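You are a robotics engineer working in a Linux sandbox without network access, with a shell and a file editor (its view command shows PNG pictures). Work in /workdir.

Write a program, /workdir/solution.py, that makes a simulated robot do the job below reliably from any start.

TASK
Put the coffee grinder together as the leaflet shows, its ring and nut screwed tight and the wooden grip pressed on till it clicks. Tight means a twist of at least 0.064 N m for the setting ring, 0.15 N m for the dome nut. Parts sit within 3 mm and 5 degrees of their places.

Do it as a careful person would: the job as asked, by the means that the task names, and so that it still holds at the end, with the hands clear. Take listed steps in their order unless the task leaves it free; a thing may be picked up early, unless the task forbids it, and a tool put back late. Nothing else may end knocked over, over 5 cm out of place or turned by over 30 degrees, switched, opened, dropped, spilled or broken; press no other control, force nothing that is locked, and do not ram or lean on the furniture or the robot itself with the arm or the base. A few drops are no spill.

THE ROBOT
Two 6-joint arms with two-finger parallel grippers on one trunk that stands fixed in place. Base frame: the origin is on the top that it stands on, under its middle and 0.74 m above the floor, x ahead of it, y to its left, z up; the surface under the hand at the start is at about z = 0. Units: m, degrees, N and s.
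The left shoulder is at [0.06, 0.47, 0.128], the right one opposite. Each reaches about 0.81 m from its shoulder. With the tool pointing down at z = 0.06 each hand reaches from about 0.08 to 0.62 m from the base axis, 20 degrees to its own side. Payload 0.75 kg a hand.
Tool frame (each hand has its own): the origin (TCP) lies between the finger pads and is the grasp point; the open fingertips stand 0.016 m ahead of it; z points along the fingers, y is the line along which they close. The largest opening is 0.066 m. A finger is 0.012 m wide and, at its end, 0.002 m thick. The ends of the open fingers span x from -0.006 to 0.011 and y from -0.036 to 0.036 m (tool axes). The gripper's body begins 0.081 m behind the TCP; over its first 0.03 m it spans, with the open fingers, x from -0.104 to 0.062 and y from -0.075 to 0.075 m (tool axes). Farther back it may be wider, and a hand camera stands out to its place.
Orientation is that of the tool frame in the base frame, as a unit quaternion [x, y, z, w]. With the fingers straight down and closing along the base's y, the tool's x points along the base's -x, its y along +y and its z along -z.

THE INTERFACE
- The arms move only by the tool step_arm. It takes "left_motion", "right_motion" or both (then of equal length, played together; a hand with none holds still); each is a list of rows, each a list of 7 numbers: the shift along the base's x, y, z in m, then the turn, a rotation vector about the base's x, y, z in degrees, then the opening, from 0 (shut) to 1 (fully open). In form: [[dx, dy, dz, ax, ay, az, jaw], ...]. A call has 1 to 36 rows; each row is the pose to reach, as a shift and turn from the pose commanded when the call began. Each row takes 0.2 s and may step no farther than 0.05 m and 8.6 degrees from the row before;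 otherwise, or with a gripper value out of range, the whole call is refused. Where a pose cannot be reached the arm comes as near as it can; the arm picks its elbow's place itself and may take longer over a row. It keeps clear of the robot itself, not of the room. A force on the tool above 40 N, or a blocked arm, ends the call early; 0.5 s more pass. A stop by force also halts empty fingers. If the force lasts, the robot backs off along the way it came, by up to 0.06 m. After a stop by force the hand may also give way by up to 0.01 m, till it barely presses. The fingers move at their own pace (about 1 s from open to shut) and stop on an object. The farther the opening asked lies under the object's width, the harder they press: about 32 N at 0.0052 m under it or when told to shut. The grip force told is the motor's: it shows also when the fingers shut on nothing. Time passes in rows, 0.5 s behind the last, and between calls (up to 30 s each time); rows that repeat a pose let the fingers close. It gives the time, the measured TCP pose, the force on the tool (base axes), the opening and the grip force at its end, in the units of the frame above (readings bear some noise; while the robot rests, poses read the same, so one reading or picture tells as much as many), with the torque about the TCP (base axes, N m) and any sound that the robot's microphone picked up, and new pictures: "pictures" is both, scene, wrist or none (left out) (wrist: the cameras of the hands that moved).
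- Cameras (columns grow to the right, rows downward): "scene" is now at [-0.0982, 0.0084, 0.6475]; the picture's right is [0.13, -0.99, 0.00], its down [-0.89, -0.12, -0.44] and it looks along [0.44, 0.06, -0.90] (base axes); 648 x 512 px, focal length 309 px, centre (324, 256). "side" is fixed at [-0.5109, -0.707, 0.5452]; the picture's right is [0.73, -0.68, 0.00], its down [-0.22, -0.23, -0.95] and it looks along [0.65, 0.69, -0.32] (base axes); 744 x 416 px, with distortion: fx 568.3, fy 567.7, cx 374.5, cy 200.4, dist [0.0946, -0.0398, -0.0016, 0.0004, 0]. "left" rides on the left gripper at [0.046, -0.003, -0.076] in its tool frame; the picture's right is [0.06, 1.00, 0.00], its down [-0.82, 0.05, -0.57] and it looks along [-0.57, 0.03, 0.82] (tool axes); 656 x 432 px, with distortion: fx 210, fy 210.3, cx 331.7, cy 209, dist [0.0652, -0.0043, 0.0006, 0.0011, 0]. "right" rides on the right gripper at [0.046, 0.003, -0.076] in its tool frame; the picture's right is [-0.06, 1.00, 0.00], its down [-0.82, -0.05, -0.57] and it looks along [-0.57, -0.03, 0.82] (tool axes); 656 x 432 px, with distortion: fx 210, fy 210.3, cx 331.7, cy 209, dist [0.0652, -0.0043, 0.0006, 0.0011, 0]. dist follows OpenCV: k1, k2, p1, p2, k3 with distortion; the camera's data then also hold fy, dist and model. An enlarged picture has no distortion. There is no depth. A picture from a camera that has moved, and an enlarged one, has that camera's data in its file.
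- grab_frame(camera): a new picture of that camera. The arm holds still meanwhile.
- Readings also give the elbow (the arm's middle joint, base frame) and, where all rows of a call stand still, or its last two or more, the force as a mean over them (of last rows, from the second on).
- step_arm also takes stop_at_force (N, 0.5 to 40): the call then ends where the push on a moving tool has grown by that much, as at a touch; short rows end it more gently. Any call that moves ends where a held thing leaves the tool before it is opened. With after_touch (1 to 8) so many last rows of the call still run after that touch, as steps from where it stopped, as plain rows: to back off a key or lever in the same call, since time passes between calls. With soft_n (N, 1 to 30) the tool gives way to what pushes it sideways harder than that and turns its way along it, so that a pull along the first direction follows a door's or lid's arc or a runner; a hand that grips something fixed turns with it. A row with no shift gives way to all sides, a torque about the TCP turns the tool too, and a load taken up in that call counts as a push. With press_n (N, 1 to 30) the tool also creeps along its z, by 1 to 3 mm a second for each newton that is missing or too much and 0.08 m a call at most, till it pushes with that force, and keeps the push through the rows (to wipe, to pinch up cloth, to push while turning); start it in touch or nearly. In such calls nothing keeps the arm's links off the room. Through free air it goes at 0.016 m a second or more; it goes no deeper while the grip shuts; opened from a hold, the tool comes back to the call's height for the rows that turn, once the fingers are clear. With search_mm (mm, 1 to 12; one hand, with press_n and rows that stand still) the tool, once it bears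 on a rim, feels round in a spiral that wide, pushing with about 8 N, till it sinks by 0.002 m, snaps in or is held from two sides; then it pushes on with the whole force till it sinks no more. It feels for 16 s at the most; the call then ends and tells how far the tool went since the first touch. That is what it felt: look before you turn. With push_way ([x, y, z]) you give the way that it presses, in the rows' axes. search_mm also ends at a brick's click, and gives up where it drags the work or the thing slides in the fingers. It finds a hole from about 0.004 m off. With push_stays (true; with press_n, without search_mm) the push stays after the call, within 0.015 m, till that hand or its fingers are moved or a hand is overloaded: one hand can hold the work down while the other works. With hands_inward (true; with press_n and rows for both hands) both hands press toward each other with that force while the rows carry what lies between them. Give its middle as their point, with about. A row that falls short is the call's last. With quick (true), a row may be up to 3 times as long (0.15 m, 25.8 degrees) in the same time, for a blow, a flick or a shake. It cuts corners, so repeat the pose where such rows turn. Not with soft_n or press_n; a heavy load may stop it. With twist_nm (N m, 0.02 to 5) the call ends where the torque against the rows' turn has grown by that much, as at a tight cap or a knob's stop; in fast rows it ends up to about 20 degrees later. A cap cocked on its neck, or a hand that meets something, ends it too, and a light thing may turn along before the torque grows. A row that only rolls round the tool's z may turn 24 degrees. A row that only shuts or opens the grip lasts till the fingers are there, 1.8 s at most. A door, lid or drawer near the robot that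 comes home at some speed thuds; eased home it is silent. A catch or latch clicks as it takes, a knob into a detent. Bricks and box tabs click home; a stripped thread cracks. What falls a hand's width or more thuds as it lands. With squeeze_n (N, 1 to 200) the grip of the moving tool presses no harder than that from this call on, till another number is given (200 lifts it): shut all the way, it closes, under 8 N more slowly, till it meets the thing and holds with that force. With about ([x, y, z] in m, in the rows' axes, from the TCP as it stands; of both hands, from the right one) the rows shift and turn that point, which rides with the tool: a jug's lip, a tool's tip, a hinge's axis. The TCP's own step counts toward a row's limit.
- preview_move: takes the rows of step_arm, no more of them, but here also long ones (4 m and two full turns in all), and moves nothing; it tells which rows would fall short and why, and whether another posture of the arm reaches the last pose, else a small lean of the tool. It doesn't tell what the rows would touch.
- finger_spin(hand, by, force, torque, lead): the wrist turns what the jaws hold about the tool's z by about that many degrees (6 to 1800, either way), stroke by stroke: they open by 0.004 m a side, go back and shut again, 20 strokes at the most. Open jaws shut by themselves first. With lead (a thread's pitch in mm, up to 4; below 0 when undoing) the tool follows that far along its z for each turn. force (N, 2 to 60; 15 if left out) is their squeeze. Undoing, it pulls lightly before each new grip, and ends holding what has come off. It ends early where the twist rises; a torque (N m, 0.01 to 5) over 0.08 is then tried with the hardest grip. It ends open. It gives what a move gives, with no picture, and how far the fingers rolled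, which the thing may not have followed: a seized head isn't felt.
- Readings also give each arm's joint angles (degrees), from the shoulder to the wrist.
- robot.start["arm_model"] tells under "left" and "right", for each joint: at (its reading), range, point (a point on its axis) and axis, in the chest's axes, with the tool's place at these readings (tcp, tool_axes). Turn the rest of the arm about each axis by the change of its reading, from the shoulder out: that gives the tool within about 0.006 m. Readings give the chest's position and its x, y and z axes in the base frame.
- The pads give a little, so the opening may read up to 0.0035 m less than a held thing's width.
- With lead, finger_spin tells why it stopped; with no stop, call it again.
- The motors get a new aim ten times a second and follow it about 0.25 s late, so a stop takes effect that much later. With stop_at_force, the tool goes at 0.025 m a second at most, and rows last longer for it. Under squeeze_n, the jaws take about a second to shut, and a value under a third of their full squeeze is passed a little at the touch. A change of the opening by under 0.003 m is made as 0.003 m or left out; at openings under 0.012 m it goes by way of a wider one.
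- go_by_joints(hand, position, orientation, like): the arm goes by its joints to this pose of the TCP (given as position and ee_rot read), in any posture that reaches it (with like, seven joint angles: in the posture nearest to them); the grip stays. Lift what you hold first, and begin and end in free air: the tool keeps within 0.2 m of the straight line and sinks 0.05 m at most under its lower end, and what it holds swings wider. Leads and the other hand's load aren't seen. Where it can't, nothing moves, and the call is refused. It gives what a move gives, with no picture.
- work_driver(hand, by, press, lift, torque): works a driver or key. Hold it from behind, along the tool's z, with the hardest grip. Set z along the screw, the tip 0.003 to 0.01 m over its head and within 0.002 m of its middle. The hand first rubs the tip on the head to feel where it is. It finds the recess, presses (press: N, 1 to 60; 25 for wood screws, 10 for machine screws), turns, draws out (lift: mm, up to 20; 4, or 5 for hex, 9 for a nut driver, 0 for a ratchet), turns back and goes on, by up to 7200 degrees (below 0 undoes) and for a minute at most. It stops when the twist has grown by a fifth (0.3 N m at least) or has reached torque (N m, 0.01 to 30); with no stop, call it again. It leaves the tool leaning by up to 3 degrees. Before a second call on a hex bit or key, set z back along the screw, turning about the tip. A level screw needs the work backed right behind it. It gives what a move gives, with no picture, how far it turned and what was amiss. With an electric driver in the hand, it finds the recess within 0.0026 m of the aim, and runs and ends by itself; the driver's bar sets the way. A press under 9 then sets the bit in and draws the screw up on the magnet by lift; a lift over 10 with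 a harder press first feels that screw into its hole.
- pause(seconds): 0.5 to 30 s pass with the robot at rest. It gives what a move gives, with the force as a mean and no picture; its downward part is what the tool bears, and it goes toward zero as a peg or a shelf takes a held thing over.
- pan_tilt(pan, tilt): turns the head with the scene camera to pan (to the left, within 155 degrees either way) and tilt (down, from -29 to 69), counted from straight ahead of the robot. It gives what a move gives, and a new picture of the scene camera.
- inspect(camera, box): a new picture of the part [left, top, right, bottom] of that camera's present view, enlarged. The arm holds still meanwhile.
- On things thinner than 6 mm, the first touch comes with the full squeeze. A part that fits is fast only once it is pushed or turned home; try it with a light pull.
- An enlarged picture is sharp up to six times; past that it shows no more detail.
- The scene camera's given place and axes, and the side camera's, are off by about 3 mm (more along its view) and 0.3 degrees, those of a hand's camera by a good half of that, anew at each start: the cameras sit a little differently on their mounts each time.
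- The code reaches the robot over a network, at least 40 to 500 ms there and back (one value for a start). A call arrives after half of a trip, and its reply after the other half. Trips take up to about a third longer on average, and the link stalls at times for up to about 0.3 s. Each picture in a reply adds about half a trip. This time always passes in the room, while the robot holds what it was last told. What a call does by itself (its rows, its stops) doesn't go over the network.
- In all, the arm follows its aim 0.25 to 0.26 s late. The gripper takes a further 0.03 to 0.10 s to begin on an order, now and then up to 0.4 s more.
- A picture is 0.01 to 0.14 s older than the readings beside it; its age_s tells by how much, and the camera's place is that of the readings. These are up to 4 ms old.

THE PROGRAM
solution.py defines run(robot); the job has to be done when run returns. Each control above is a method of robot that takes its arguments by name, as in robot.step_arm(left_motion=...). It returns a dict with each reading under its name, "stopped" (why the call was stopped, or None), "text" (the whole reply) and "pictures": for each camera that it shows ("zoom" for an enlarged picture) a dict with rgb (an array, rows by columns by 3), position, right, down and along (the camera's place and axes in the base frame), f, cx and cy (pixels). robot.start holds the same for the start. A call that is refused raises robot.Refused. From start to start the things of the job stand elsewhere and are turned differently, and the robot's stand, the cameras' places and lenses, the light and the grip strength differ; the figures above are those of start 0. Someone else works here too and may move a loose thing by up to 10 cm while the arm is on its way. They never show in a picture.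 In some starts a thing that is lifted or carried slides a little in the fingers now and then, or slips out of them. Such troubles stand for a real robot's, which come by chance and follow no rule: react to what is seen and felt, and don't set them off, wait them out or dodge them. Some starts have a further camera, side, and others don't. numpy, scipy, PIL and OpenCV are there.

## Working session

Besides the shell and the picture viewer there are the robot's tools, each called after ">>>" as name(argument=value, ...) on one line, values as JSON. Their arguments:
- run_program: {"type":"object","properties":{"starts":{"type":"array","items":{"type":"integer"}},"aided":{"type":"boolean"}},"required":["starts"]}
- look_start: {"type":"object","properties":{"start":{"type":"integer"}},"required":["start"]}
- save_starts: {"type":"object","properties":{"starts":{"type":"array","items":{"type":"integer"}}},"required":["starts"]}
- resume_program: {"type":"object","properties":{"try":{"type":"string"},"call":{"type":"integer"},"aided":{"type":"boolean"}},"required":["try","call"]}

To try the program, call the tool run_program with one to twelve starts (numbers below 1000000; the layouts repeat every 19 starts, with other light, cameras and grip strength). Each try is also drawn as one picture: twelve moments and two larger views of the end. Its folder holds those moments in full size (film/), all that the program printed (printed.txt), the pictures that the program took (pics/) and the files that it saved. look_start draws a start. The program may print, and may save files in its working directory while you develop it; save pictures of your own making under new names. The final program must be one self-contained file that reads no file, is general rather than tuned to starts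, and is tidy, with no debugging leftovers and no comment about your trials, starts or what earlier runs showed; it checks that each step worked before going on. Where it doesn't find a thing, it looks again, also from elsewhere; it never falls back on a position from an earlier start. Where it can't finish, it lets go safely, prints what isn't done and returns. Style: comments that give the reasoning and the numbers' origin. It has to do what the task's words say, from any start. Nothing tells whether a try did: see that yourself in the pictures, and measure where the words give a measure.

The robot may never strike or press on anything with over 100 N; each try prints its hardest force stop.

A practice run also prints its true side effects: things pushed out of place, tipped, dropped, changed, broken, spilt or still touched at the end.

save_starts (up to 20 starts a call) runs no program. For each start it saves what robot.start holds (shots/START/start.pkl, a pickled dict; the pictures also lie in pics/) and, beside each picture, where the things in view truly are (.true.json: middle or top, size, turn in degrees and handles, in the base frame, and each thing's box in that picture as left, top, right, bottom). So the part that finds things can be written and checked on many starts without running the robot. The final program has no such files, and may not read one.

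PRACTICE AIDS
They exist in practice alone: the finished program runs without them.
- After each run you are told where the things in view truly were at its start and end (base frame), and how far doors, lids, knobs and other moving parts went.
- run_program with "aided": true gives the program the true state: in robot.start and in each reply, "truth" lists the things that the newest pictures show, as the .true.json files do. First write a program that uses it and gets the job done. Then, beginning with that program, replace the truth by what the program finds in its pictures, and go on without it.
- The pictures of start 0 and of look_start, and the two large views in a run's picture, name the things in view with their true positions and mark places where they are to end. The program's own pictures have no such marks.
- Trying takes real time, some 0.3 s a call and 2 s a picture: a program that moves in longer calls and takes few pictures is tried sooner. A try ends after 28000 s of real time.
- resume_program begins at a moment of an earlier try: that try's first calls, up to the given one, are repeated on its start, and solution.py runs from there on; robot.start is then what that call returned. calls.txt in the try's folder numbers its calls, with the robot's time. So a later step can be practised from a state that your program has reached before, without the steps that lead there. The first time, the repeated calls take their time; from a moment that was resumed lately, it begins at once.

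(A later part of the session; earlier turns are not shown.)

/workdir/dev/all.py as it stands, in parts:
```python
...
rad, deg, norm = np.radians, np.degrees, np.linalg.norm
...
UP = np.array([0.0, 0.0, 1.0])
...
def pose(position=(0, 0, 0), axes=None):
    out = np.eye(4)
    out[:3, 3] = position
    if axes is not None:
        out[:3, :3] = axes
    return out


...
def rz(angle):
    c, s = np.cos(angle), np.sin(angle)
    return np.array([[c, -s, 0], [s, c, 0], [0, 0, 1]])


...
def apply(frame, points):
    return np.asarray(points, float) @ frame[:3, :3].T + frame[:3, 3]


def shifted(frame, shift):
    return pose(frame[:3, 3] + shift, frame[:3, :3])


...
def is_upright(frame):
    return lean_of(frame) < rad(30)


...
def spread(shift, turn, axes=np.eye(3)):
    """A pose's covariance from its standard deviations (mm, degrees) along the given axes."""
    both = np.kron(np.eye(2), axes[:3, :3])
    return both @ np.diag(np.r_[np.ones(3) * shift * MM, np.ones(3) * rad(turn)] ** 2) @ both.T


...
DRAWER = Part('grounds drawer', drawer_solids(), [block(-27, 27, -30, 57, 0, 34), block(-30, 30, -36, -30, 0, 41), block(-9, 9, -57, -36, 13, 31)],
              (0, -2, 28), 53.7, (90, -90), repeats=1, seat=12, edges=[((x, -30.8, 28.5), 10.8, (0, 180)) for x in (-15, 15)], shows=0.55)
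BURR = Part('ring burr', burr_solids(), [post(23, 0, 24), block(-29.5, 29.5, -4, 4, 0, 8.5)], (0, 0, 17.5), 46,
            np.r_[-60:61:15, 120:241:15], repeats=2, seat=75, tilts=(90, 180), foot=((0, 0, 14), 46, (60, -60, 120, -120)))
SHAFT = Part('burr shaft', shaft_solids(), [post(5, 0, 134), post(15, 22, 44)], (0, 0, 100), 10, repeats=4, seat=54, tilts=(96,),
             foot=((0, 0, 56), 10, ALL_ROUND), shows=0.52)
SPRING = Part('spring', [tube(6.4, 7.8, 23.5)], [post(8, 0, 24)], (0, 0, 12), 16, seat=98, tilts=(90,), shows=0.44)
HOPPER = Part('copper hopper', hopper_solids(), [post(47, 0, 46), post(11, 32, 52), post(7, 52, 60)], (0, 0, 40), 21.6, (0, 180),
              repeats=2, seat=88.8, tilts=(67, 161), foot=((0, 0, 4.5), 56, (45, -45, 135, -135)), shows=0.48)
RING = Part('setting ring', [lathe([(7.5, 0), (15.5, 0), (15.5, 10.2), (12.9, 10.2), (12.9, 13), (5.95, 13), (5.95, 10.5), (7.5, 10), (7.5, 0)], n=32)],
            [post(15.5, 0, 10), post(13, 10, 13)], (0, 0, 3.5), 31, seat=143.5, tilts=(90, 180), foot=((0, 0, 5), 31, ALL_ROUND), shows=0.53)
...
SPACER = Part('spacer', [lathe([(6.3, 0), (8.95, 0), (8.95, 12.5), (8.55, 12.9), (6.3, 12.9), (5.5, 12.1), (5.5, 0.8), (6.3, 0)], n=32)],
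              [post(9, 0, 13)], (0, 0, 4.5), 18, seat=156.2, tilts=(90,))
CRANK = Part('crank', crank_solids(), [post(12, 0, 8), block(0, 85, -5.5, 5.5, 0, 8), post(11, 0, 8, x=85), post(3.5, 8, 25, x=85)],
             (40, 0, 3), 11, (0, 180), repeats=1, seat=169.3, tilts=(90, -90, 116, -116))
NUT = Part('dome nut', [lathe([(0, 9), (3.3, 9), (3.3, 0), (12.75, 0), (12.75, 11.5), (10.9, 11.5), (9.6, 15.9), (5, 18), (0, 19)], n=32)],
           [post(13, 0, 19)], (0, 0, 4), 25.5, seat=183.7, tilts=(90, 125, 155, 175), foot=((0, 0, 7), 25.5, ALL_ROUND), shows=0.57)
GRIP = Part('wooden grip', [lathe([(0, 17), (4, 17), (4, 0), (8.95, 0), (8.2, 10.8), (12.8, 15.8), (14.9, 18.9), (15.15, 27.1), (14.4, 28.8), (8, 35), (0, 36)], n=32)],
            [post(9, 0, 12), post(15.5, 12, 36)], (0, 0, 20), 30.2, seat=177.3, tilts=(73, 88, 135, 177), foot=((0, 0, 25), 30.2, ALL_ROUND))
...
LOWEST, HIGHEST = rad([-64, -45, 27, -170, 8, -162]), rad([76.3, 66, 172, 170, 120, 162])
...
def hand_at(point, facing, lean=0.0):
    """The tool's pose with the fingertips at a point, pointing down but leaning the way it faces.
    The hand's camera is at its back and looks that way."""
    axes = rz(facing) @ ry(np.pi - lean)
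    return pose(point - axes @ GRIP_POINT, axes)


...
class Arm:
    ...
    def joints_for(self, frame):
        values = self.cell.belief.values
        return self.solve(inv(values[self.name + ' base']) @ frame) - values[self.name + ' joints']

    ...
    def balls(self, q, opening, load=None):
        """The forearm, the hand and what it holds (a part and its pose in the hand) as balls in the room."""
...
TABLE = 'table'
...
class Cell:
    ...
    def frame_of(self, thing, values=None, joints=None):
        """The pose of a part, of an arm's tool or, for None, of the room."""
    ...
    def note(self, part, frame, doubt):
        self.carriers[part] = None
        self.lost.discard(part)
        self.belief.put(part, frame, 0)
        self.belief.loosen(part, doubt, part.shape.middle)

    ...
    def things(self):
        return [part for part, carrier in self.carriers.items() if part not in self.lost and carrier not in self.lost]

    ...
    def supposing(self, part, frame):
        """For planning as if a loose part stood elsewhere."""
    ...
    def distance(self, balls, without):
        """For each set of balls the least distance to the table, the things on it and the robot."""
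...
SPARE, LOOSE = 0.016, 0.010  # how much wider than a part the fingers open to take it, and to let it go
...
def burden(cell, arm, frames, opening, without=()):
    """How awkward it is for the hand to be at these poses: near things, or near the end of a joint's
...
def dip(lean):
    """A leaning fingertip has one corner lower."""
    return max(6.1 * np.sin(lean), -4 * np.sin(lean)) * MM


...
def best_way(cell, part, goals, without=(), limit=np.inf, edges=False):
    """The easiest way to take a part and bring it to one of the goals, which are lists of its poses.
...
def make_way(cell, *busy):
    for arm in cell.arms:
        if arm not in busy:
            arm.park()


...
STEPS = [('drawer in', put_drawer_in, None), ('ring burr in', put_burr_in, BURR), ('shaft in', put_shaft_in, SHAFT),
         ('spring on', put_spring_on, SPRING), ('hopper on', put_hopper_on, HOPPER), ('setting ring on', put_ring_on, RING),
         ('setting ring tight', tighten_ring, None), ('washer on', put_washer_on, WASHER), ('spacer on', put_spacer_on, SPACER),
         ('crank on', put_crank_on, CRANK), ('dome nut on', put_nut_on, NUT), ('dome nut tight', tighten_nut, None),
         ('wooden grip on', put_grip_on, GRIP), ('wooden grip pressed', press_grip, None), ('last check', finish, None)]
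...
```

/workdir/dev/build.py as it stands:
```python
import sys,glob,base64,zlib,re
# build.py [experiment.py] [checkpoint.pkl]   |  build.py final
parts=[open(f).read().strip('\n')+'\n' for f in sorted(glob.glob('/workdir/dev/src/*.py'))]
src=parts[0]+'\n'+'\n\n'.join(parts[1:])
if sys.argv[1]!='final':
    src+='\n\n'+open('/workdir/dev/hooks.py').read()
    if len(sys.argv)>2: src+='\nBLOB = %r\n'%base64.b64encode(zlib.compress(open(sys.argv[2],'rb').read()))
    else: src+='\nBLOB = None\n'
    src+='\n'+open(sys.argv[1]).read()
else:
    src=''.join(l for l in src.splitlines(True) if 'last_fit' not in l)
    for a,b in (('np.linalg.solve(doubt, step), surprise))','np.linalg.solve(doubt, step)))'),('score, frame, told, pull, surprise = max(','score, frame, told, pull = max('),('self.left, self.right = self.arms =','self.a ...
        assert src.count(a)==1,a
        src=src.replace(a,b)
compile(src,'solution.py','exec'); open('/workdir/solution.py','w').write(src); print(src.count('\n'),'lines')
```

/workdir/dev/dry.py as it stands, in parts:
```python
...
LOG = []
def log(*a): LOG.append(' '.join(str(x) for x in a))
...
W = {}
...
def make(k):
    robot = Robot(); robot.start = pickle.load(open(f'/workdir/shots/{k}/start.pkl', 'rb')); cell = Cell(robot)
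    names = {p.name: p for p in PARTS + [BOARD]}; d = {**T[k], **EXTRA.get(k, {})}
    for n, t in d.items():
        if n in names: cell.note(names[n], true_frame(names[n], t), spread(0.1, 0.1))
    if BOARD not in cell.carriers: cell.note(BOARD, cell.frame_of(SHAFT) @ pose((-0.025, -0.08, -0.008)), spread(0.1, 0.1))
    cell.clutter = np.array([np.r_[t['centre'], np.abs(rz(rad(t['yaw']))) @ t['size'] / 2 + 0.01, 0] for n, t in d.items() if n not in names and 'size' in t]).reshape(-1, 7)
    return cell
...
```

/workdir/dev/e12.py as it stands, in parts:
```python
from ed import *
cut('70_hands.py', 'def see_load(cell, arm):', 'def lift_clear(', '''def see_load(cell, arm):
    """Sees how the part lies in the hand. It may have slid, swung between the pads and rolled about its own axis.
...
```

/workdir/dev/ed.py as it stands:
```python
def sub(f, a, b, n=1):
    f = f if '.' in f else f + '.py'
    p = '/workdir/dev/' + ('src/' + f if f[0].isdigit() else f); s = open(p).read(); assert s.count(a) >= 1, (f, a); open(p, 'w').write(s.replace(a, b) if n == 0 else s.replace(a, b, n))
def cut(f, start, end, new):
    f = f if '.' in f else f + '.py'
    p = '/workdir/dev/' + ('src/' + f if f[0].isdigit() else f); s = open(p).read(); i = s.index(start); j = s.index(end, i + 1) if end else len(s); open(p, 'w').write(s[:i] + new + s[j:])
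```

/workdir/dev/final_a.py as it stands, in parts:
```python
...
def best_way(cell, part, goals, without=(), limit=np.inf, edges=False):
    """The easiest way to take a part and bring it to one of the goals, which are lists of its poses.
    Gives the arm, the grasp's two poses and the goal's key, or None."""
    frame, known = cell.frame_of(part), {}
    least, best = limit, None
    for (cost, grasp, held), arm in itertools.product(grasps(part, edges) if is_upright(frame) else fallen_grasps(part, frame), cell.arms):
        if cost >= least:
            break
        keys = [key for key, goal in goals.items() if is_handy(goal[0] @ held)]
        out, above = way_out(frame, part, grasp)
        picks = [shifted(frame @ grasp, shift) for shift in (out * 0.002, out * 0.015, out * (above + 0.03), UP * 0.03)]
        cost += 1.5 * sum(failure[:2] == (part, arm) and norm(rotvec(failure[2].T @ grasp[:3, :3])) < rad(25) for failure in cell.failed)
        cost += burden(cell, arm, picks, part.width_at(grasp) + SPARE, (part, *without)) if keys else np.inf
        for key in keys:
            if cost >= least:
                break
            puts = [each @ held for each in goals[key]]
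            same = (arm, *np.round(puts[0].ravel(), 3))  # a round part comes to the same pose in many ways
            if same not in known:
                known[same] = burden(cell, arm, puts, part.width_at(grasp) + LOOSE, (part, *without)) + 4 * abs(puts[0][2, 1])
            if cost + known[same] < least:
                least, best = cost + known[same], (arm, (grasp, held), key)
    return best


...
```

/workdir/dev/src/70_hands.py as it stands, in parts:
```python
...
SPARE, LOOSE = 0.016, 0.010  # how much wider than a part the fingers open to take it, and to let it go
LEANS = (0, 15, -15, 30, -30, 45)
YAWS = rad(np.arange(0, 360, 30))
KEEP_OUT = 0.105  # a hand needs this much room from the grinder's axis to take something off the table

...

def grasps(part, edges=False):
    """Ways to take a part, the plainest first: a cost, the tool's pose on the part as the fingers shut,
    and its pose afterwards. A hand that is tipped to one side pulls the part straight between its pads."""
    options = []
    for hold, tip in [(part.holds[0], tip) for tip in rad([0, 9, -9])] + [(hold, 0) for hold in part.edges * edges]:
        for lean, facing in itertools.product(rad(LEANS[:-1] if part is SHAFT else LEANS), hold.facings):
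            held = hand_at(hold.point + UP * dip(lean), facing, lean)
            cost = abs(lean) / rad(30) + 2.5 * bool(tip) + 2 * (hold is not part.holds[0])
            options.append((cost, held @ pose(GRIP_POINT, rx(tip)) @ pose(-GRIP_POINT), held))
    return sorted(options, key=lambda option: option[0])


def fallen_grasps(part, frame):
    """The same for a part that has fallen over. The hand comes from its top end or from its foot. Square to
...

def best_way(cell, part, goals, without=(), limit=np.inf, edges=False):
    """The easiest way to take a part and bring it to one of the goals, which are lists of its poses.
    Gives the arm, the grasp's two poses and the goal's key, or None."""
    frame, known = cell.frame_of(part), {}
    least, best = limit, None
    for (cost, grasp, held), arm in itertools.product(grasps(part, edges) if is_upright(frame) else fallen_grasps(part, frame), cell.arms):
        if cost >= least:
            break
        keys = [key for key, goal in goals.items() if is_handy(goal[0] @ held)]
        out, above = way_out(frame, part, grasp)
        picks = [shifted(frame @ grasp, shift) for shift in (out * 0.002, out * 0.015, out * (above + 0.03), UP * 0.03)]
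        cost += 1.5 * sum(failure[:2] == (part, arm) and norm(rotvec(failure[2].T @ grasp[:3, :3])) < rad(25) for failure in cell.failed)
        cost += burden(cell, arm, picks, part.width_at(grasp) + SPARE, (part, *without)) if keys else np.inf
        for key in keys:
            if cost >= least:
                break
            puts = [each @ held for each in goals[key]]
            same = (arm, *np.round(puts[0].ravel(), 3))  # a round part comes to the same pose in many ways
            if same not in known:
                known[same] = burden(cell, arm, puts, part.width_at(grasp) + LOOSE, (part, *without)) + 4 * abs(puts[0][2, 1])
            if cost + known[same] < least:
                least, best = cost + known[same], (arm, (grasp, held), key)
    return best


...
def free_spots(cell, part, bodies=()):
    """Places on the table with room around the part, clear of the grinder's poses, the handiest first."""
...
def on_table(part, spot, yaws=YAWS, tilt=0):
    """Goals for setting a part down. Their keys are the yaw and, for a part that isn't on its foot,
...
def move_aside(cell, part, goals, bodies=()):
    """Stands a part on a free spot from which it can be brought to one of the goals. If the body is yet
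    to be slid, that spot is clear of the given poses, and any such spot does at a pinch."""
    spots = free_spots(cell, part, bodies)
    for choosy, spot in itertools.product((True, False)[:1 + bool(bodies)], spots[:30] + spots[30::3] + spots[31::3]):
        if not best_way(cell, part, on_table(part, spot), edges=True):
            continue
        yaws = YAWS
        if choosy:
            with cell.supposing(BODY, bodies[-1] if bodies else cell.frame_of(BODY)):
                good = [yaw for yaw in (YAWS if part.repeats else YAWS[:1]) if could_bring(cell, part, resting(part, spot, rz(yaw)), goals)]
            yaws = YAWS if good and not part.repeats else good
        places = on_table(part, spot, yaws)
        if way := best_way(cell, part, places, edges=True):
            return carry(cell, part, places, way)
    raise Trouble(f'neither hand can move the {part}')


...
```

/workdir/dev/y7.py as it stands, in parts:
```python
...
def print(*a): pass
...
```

```bash
cd /workdir/dev; cat > moved.py <<'EOF'
# which parts become untakeable when moved by 10 cm (or less)
import sys
args=sys.argv[1:]; sys.argv=['x']
exec(open('dry.py').read().split("if __name__")[0])
rng=np.random.default_rng(1)
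tot=bad=0
for k in map(int,args):
    cell=make(k); make_way(cell); out=[]
    for part in (DRAWER,BURR,SPRING,HOPPER,RING,SPACER,CRANK,NUT,GRIP):
        if part not in cell.things(): continue
        f0=cell.frame_of(part)
        if f0[2,3]>0.004: continue
        for a in rad(np.arange(0,360,45)):
            f=shifted(f0,rz(a)@(0.09,0,0))
            pts=apply(f,part.hull)
            own=np.column_stack([pts,np.zeros(len(pts))])[None]
            with cell.supposing(part,f):
                if cell.distance(own,(TABLE,part,*cell.arms))[0]<0.004: continue
                tot+=1
                goals={0:[shifted(f,UP*0.002),shifted(f,UP*0.03)]}
                if not best_way(cell,part,goals,edges=True):
                    bad+=1; m=apply(f,part.shape.middle); out.append(f"{part.name.split()[-1]}({m[0]:.2f},{m[1]:.2f})")
    print(k,' '.join(out),flush=True)
print(bad,tot)
EOF
(timeout 500 python3 moved.py 0 1 2 3 4 5 6 7 8 9 > /tmp/m1.txt 2>&1 & timeout 500 python3 moved.py 10 11 12 13 14 15 16 17 18 > /tmp/m2.txt 2>&1; wait); cat /tmp/m1.txt /tmp/m2.txt
```

```text
0 burr(-0.01,0.33) spacer(0.62,0.05) spacer(0.46,0.12) crank(0.06,-0.03) crank(0.09,-0.10)
1 spacer(0.47,0.32) spacer(0.47,0.14)
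2 ring(-0.03,-0.10) crank(0.40,-0.25)
3 burr(-0.07,0.30) burr(-0.04,0.24) spacer(0.14,0.10) spacer(0.08,0.12) nut(0.13,0.09) nut(0.07,0.07)
4 crank(0.21,0.10) crank(0.21,-0.08)
5 crank(0.54,-0.08) grip(-0.03,0.10)
6 spring(0.11,-0.17)
7 
8 spacer(-0.02,-0.10)
9 
21 451
10 
11 crank(0.10,0.10) crank(0.07,0.03)
12 
13 burr(0.03,0.61) spring(0.41,0.27) spacer(0.04,0.31)
14 crank(0.21,-0.34)
15 
16 
17 grip(0.60,0.14)
18 drawer(-0.02,0.29) drawer(-0.05,0.23) drawer(-0.02,0.16) burr(0.37,0.16)
11 437
```

```bash
cd /workdir/dev; cat > t1.py <<'EOF'
import sys
sys.argv=['x']
exec(open('dry.py').read().split("if __name__")[0])
cell=make(8); make_way(cell)
print([ (j['range']) for j in cell.robot.start['arm_model']['right']['joints']] if 'joints' in cell.robot.start['arm_model']['right'] else cell.robot.start['arm_model']['right'])
for part,xy in ((SPACER,(-0.025,-0.106)),(RING,(-0.03,-0.10)),(GRIP,(-0.03,0.10)),(SPACER,(0.0,-0.106)),(SPACER,(0.01,-0.106))):
  f=pose((*xy,0))
  with cell.supposing(part,f):
    for lean in (45,48,51,54,57):
        best=[]
        for arm,facing in itertools.product(cell.arms,rad(np.arange(0,360,5))):
            g=hand_at(part.hold+UP*dip(rad(lean)),facing,rad(lean))
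            frames=[shifted(f@g,UP*u) for u in (0.002,0.015,0.045)]
            qs=np.array([arm.joints_for(x) for x in frames])
            over=deg(np.maximum(qs-HIGHEST,LOWEST-qs).max(axis=0))
            b=arm.balls(qs[0],0.034)
            best.append((over.max(),over.argmax(),deg(facing),(b[:,2]-1.25*b[:,3]).min()*1000,burden(cell,arm,frames,part.width+SPARE,(part,))))
        print(part,xy,lean,np.round(min(best),1),min(b[-1] for b in best))
EOF
python3 t1.py
```

```text
{'at': [50.91, 12.46, 0.0, 66.97, 0.03, 101.3, 50.77], 'range': [[-175.0, 175.0], [-104.0, 70.0], [0.0, 0.0], [2.0, 178.0], [-175.0, 175.0], [-105.0, 126.0], [-175.0, 175.0]], 'point': [[0.06, -0.47, -0.048], [0.06, -0.47, 0.0], [0.06, -0.47, 0.0], [0.1375, -0.3746, 0.2801], [0.2615, -0.222, 0.3168], [0.3235, -0.1457, 0.3351], [0.3226, -0.1467, 0.2304]], 'axis': [[0.0, 0.0, 1.0], [-0.7761, 0.6306, 0.0], [0.0, 0.0, 0.0], [-0.7761, 0.6306, 0.0], [0.6199, 0.763, 0.1834], [-0.7762, 0.6305, 0.0005], [-0.0085, -0.0096, -0.9999]], 'slides': [False, False, False, False, False, False, False], 'tcp': [0.3218, -0.1477, 0.1354], 'tool_axes': [[-1.0, -0.0016, 0.0077], [-0.0017, 1.0, -0.0096], [-0.0077, -0.0096, -0.9999]]}
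spacer (-0.025, -0.106) 45 [  3.2   0.  170.    5.4   inf] inf
spacer (-0.025, -0.106) 48 [  1.9   0.  170.    5.5   inf] inf
spacer (-0.025, -0.106) 51 [  0.7   0.  165.    5.6   inf] inf
spacer (-0.025, -0.106) 54 [ -0.5   0.  165.    5.4   1.1] 1.1256038496717164
spacer (-0.025, -0.106) 57 [ -1.6   0.  165.    0.    0.8] 0.8474404351963243
setting ring (-0.03, -0.1) 45 [  4.2   0.  170.    4.4   inf] inf
setting ring (-0.03, -0.1) 48 [  2.9   0.  170.    4.5   inf] inf
setting ring (-0.03, -0.1) 51 [  1.7   0.  170.    4.6   inf] inf
setting ring (-0.03, -0.1) 54 [  0.6   0.  165.    4.4   inf] inf
setting ring (-0.03, -0.1) 57 [ -0.5   0.  165.   -1.    inf] 1.4633565705336735
wooden grip (-0.03, 0.1) 45 [  4.2   0.  190.   20.9   inf] inf
wooden grip (-0.03, 0.1) 48 [  2.9   0.  190.   21.    inf] inf
wooden grip (-0.03, 0.1) 51 [  1.7   0.  190.   21.1   inf] inf
wooden grip (-0.03, 0.1) 54 [  0.6   0.  195.   20.9   inf] inf
wooden grip (-0.03, 0.1) 57 [ -0.5   0.  195.   15.5   1.1] 1.1011565700718937
spacer (0.0, -0.106) 45 [ -0.9   0.  165.    5.4   0.8] 0.8415859771582044
spacer (0.0, -0.106) 48 [ -2.2   0.  165.    5.5   0.5] 0.519901835995544
spacer (0.0, -0.106) 51 [ -3.5   0.  165.    5.6   0.4] 0.3585995130406036
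spacer (0.0, -0.106) 54 [ -4.7   0.  160.    5.4   0.3] 0.33298081631293974
spacer (0.0, -0.106) 57 [ -5.8   0.  160.    0.    0.4] 0.37267258955677907
spacer (0.01, -0.106) 45 [ -2.5   0.  165.    5.4   0.4] 0.41385447525655245
spacer (0.01, -0.106) 48 [ -3.8   0.  160.    5.5   0.3] 0.2629804201547151
spacer (0.01, -0.106) 51 [ -5.1   0.  160.    5.6   0.3] 0.2682560298618035
spacer (0.01, -0.106) 54 [ -6.4   0.  160.    5.4   0.3] 0.3248849698426716
spacer (0.01, -0.106) 57 [ -7.5   0.  160.    0.    0.4] 0.37448259613918006
```

```bash
cd /workdir/dev; python3 - <<'EOF'
from ed import *
sub('70_hands.py','''LEANS = (0, 15, -15, 30, -30, 45)
''','''LEANS = (0, 15, -15, 30, -30, 45)
STEEP = (51, 57)  # these reach 3 cm further, and leave the hand's camera just clear of the table
''')
sub('70_hands.py','''def grasps(part, edges=False):''','''def grasps(part, edges=False, leans=LEANS):''')
sub('70_hands.py','''rad(LEANS[:-1] if part is SHAFT else LEANS), hold.facings''','''rad(leans[:-1] if part is SHAFT else leans), hold.facings''')
sub('70_hands.py','''def best_way(cell, part, goals, without=(), limit=np.inf, edges=False):''','''def best_way(cell, part, goals, without=(), limit=np.inf, options=None):''')
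sub('70_hands.py','''    least, best = limit, None
    for (cost, grasp, held), arm in itertools.product(grasps(part, edges) if is_upright(frame) else fallen_grasps(part, frame), cell.arms):''',
'''    least, best = limit, None
    options = (options or grasps(part)) if is_upright(frame) else fallen_grasps(part, frame)
    for (cost, grasp, held), arm in itertools.product(options, cell.arms):''')
sub('70_hands.py','''    spots = free_spots(cell, part, bodies)
    for choosy, spot in''','''    spots, options = free_spots(cell, part, bodies), grasps(part, edges=True)
    if not best_way(cell, part, {0: [shifted(cell.frame_of(part), UP * 0.03)]}, options=options):
        options = grasps(part, edges=True, leans=STEEP)
    for choosy, spot in''')
sub('70_hands.py','''on_table(part, spot), edges=True):''','''on_table(part, spot), options=options):''')
sub('70_hands.py','''best_way(cell, part, places, edges=True):''','''best_way(cell, part, places, options=options):''')
s=open('moved.py').read()
s=s.replace('''if not best_way(cell,part,goals,edges=True):''','''if not best_way(cell,part,goals,options=grasps(part,True)):
                    why='STEEP' if best_way(cell,part,goals,options=grasps(part,True,STEEP)) else '+'.join(o.name.split()[-1] for o in cell.things() if o is not part and norm((cell.frame_of(o)-f)[:2,3])<0.25 and best_way(cell,part,goals,(o,),options=grasps(part,True)))''').replace('{m[1]:.2f})")','{m[1]:.2f}):{why}")')
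open('moved.py','w').write(s)
EOF
grep -n "edges" src/7*.py src/8*.py src/9*.py; (timeout 500 python3 moved.py 0 1 2 3 4 5 6 7 8 9 > /tmp/m1.txt 2>&1 & timeout 500 python3 moved.py 10 11 12 13 14 15 16 17 18 > /tmp/m2.txt 2>&1; wait); cat /tmp/m1.txt /tmp/m2.txt
```

```text
src/70_hands.py:43:def grasps(part, edges=False, leans=LEANS):
src/70_hands.py:47:    for hold, tip in [(part.holds[0], tip) for tip in rad([0, 9, -9])] + [(hold, 0) for hold in part.edges * edges]:
src/70_hands.py:309:    spots, options = free_spots(cell, part, bodies), grasps(part, edges=True)
src/70_hands.py:311:        options = grasps(part, edges=True, leans=STEEP)
src/75_find.py:200:    """Whether a guess lies at something much bigger than its part, whose print and edges give chance fits."""
src/75_find.py:207:    """Whether a guess has caught another lost part, which fits better there and explains more edges."""
0 burr(-0.01,0.33): spacer(0.62,0.05):STEEP spacer(0.46,0.12):body crank(0.06,-0.03): crank(0.09,-0.10):STEEP
1 spacer(0.47,0.32):body+hopper spacer(0.47,0.14):body+grip
2 ring(-0.03,-0.10): crank(0.40,-0.25):shaft
3 burr(-0.07,0.30): burr(-0.04,0.24):STEEP spacer(0.14,0.10):body spacer(0.08,0.12):body nut(0.13,0.09):body nut(0.07,0.07):body
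4 crank(0.21,0.10):body+spacer crank(0.21,-0.08):board
5 crank(0.54,-0.08): grip(-0.03,0.10):STEEP
6 spring(0.11,-0.17):grip
7 
8 spacer(-0.02,-0.10):STEEP
9 
21 451
10 
11 crank(0.10,0.10):STEEP crank(0.07,0.03):
12 
13 burr(0.03,0.61): spring(0.41,0.27):body spacer(0.04,0.31):drawer
14 crank(0.21,-0.34):
15 
16 
17 grip(0.60,0.14):
18 drawer(-0.02,0.29): drawer(-0.05,0.23):STEEP drawer(-0.02,0.16):STEEP burr(0.37,0.16):STEEP
11 437
```

```bash
cd /workdir/dev; sed -n 176,325p src/50_arm.py; cat > t2.py <<'EOF'
import sys
sys.argv=['x']
exec(open('dry.py').read().split("if __name__")[0])
for k,part,xy in ((8,SPACER,(-0.025,-0.106)),(5,GRIP,(-0.03,0.10)),(0,SPACER,(0.62,0.05)),(3,BURR,(-0.04,0.24)),(18,DRAWER,(-0.03,0.18))):
    LOG.clear(); W.clear(); cell=make(k)
    f=cell.frame_of(part).copy(); f[:2,3]=xy; cell.note(part,f,spread(0.1,0.1))
    try:
        make_way(cell)
        for name, step, _ in STEPS: step(cell)
    except Trouble as t: log('TROUBLE', t)
    print(k,' '.join(LOG),flush=True)
EOF
python3 t2.py
```

```text
    def line(self, frame, speed=0.1, **options):
        """Goes straight to a pose."""
        start = self.tool()
        step = gap(start, frame)
        count = int(max(norm(step[:3]) / (0.2 * speed), norm(step[3:]) / rad(6))) + 1
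        path = [self.joints_for(nudged(start, step * (k + 1) / count)) for k in range(count)]
        beyond = np.maximum(LOWEST - path, path - HIGHEST) > rad([0.7, 3, 4, 3, 4, 3])
        if beyond.any() or np.abs(np.diff([self.joints()] + path, axis=0)).max() > rad(40):
            raise Trouble(f'the {self} cannot go straight there')
        return self.follow(path, **options)

    def miss(self, frame, point=GRIP_POINT):
        """How far a point of the tool is from where it would be at the given pose."""
        return apply(self.tool(), point) - apply(frame, point)

    def settle(self, frame, within, point=GRIP_POINT, height=1.5 * MM, tries=6):
        """Every move ends about half a millimetre off at random, so it is repeated till it is good."""
        for _ in range(tries):
            miss = self.miss(frame, point)
            if norm(miss[:2]) < within and abs(miss[2]) < height and norm(gap(self.tool(), frame)[3:]) < rad(0.8):
                return True
            if not self.line(frame):
                raise Trouble(f'the {self} met something')
        return False

    def grip(self, opening, squeeze=200):
        self.opening = float(np.clip(opening, 0, WIDEST))
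        self.send([self.command] * 2, squeeze_n=squeeze)
        self.trim_doubt[1:3, 0, 0] += rad(0.15) ** 2  # the load may change

    def roll(self):
        return self.side * self.joints()[5]

    def turn(self, angle, **options):
        """Rolls the last joint alone, so that the hand stays where it is."""
        count = int(abs(angle) / rad(7)) + 1
        return self.send([self.command @ pose(axes=rz(each)) for each in np.linspace(0, angle, count + 1)[1:]] + [self.command @ pose(axes=rz(angle))], **options)

    def bears(self):
        """The upward force on the tool."""
        return self.cell.readings[self.name + '_contact_force'][2]

    def twist(self):
        """The torque against a clockwise turn, as the motors tell it."""
        return -np.dot(self.cell.readings[self.name + '_wrist_torque'], self.reading()[:3, 2])

    def resume(self):
        """After a stop the commanded pose isn't known well; a move by joints sets it anew."""
        if not self.command_known:
            q = self.joints()
            frame = self.links(q - self.lag(q, 0))[1]
            like = deg(np.insert(q, 2, 0)).tolist()
            try:
                self.cell.call('go_by_joints', hand=self.name, position=frame[:3, 3].tolist(),
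                               orientation=Rotation.from_matrix(frame[:3, :3]).as_quat().tolist(), like=like)
                self.command, self.command_known = frame, True
            except self.cell.robot.Refused:
                pass

    # Finding a way

    def room(self, path):
        """The least distance to anything at each of the joint angles."""
        opening = max(self.width(), self.opening)
        return self.cell.distance(np.array([self.balls(q, opening, self.carried()) for q in path]), (self,))

    def raised(self, q, height, bow):
        """Joint angles that lift the tool to a height, drawn in as far as that takes. It rises
        straight (0), or in a bow toward the shoulder (1) or away from the grinder (2)."""
        frame, corners = self.tool(q), [q]
        inward = unit((self.shoulder - frame[:3, 3]) * (1, 1, 0))
        if bow:
            frame = shifted(frame, 0.05 * (inward if bow == 1 else unit((frame - self.cell.frame_of(BODY))[:3, 3] * (1, 1, 0))))
        rise = max(height - frame[2, 3], 0)
        for up in np.linspace(0, rise, int(np.ceil(rise / 0.075)) + 1)[1:]:
            frames = (shifted(frame, UP * up + inward * back) for back in np.arange(0, 0.3, 0.03))
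            corners += [self.joints_for(each) for each in itertools.islice(filter(self.reaches, frames), 1)]
        return corners

    def between(self, corners):
        """Joint angles along the corners, in steps that fit a row."""
        path = []
        for a, b in zip(corners, corners[1:]):
            marks = [self.links(q)[1] for q in np.linspace(a, b, 7)]
            steps = np.array([gap(*pair) for pair in zip(marks, marks[1:])])
            count = int(6 * max(norm(steps[:, :3], axis=1).max() / 0.042, norm(steps[:, 3:], axis=1).max() / rad(8))) + 1
            path += list(np.linspace(a, b, count + 1)[1:]) if np.abs(a - b).max() > 1e-6 else []
        return path or [corners[-1]]

    def detour(self, start, goal, spare):
        """Grows a tree of free moves from either end, toward postures picked by chance, till the two meet."""
        trees = [[start]], [[goal]]
        for _ in range(300):
            aim = np.clip(start + CHANCE.random() * (goal - start) + CHANCE.normal(0, rad(25), 6), LOWEST, HIGHEST)
            arrived = []
            for tree in trees:
                branch = min(tree, key=lambda corners: norm((corners[-1] - aim) * (3, 3, 2, 1, 1, 0.5)))
                path = self.between([branch[-1], aim])
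                free = int(np.cumprod(spare(branch[-1], path) > -3 * MM).sum())
                tree += [branch + [path[free - 1]]] * bool(free)
                arrived += [tree[-1]] * (free == len(path))
            if len(arrived) == 2:
                return self.between(arrived[0] + arrived[1][-2::-1])
        raise Trouble(f'the {self} finds no free way')

    def way_to(self, goal):
        """The lowest way that keeps 25 mm from everything, or else the widest. Near its ends it may be as tight as they are."""
        def spare(first, path):
            checks = [q for pair in zip([first] + path, path) for q in np.linspace(*pair, 3)[1:]]
            passed = np.array([self.tool(q)[:3, 3] for q in checks])
            needed = np.min([room - 3 * MM + 0.08 * norm(passed - place, axis=1) for room, place in ends], axis=0)
            return (self.room(checks) - np.minimum(needed, 0.025)).reshape(-1, 2).min(axis=1)

        start, options = self.joints(), []
        ends = [(self.room([q])[0], self.tool(q)[:3, 3]) for q in (start, goal)]
        ways = itertools.product(range(2 + (BODY in self.cell.carriers)), (0, *np.arange(0.1, 0.4, 0.04)), range(3))
        if self.load:  # it is carried low, so that it doesn't fall far should it slip
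            ways = sorted(ways, key=lambda way: 0.03 * way[0] + max(way[1], 0.3 * (way[2] == 2)))
        for bow, height, route in ways:
            up, down = self.raised(start, height, bow), self.raised(goal, height, bow)[::-1]
            far, near = sorted((up[-1], down[0]), key=lambda q: -q[1])
            # Straight across, or swinging round at the shorter reach, or folded up as when parked.
            across = [[], [np.r_[far[0], near[1:]]], [np.r_[q[0], FOLDED, q[5]] for q in (up[-1], down[0])]][route]
            path = self.between(up + across + down)
            options.append((spare(start, path).min(), path))
            if options[-1][0] >= 0:
                break
        least, path = max(options, key=lambda option: option[0])
        return path if least > -0.012 or self.room(path).min() > 0.005 else self.detour(start, goal, spare)

    def travel(self, frame, opening=None):
        """Goes to a pose through free air."""
        if not self.reaches(frame):
            raise Trouble(f'the {self} does not reach there')
        self.resume()
        if opening is not None and not self.load:
            self.opening = min(opening, WIDEST)
        path = self.way_to(self.joints_for(frame))
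        before = path[-2] if len(path) > 1 else self.joints()
        if not self.follow(path[:-1] + [before + (path[-1] - before) * share for share in (0.6, 0.9, 1)]):
            raise Trouble(f'the {self} was stopped on its way')

    def park(self):
        """Swings the hand out to its own side, where it hides nothing from the head."""
        frame = self.tool(np.r_[rad(-50), FOLDED, 0])
        if norm(self.miss(frame)) > 0.05:
            self.travel(frame)
8 body:l0 DRAG(0.31,0.05,-155) drawer:l15 burr:l0 shaft:r30 spring:r30 hopper:l0 ring:r30 washer:r30 spacer:r57 ASIDE(0.08,-0.12,60) spacer:r30 crank:l15 ASIDE(0.10,0.16,-30) crank:r30 nut:r30 pr0.0 grip:l30 pr0.0 SPINnut
5 body:l0 DRAG(0.23,0.03,153) drawer:l-15 burr:l-15 shaft:r15 spring:r15 hopper:l0 ring:r-30 washer:r15 spacer:r15 crank:r0 nut:l0 pr0.0 pr0.0 pr0.1 pr0.2 pr0.4 pr0.6 pl0.5 pl0.3 pl0.1 pl0.2 pl0.5 pr0.4 pr0.1 grip:l57 ASIDE(0.10,0.12,-30) grip:l30 pr0.0 SPINnut
0 body:l0 DRAG(0.31,0.07,177) drawer:l-15 burr:l-30 shaft:r30 spring:r30 hopper:l30 ring:l-15 washer:l15 spacer:r57 ASIDE(0.42,-0.06,-30) spacer:r30 crank:l30 nut:l0 pr0.0 grip:l15 pr0.0 SPINnut
3 body:l0 DRAG(0.21,0.11,-166) drawer:l0 ASIDE(0.10,0.26,60) drawer:l15 burr:l51 ASIDE(0.08,0.22,-120) burr:l-15 shaft:r30 spring:r30 hopper:l0 ring:l0 washer:r30 spacer:r45 crank:r-30 nut:r30 pr0.0 grip:l-15 pr0.0 SPINnut
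18 body:l0 DRAG(0.29,0.05,-146) drawer:l51 ASIDE(0.08,0.18,60) drawer:l30 burr:l0 shaft:r30 spring:r30 hopper:l15 ring:l0 washer:r15 spacer:r30 crank:r15 nut:r30 pr0.0 grip:r30 pr0.0 SPINnut
```

```bash
cd /workdir/dev; (timeout 300 python3 dry.py 0 1 2 3 4 5 6 7 8 9 > /tmp/d1.txt 2>&1 & timeout 300 python3 dry.py 10 11 12 13 14 15 16 17 18 > /tmp/d2.txt 2>&1; wait); cat /tmp/d1.txt /tmp/d2.txt | grep -c "SPINnut\|pr0\|pl0"; grep -h "TROUBLE\|Error\|:[lr]5[17]" /tmp/d1.txt /tmp/d2.txt; python3 - <<'EOF'
from ed import *
sub('70_hands.py','''    """The easiest way to take a part and bring it to one of the goals, which are lists of its poses.
    Gives the arm''','''    """The easiest way to take a part and bring it to one of the goals, which are lists of its poses. The options
    are other grasps than the usual ones. Gives the arm''')
EOF
python3 build.py final; python3 unused.py | grep -v undefined; md5sum ../solution.py; cp ../solution.py final_b.py; diff final_a.py final_b.py | grep -c "^[<>]"
```

```text
19
2673 lines
unused top []
ab29c778abba4ff4e987050763e100f0  ../solution.py
35
```

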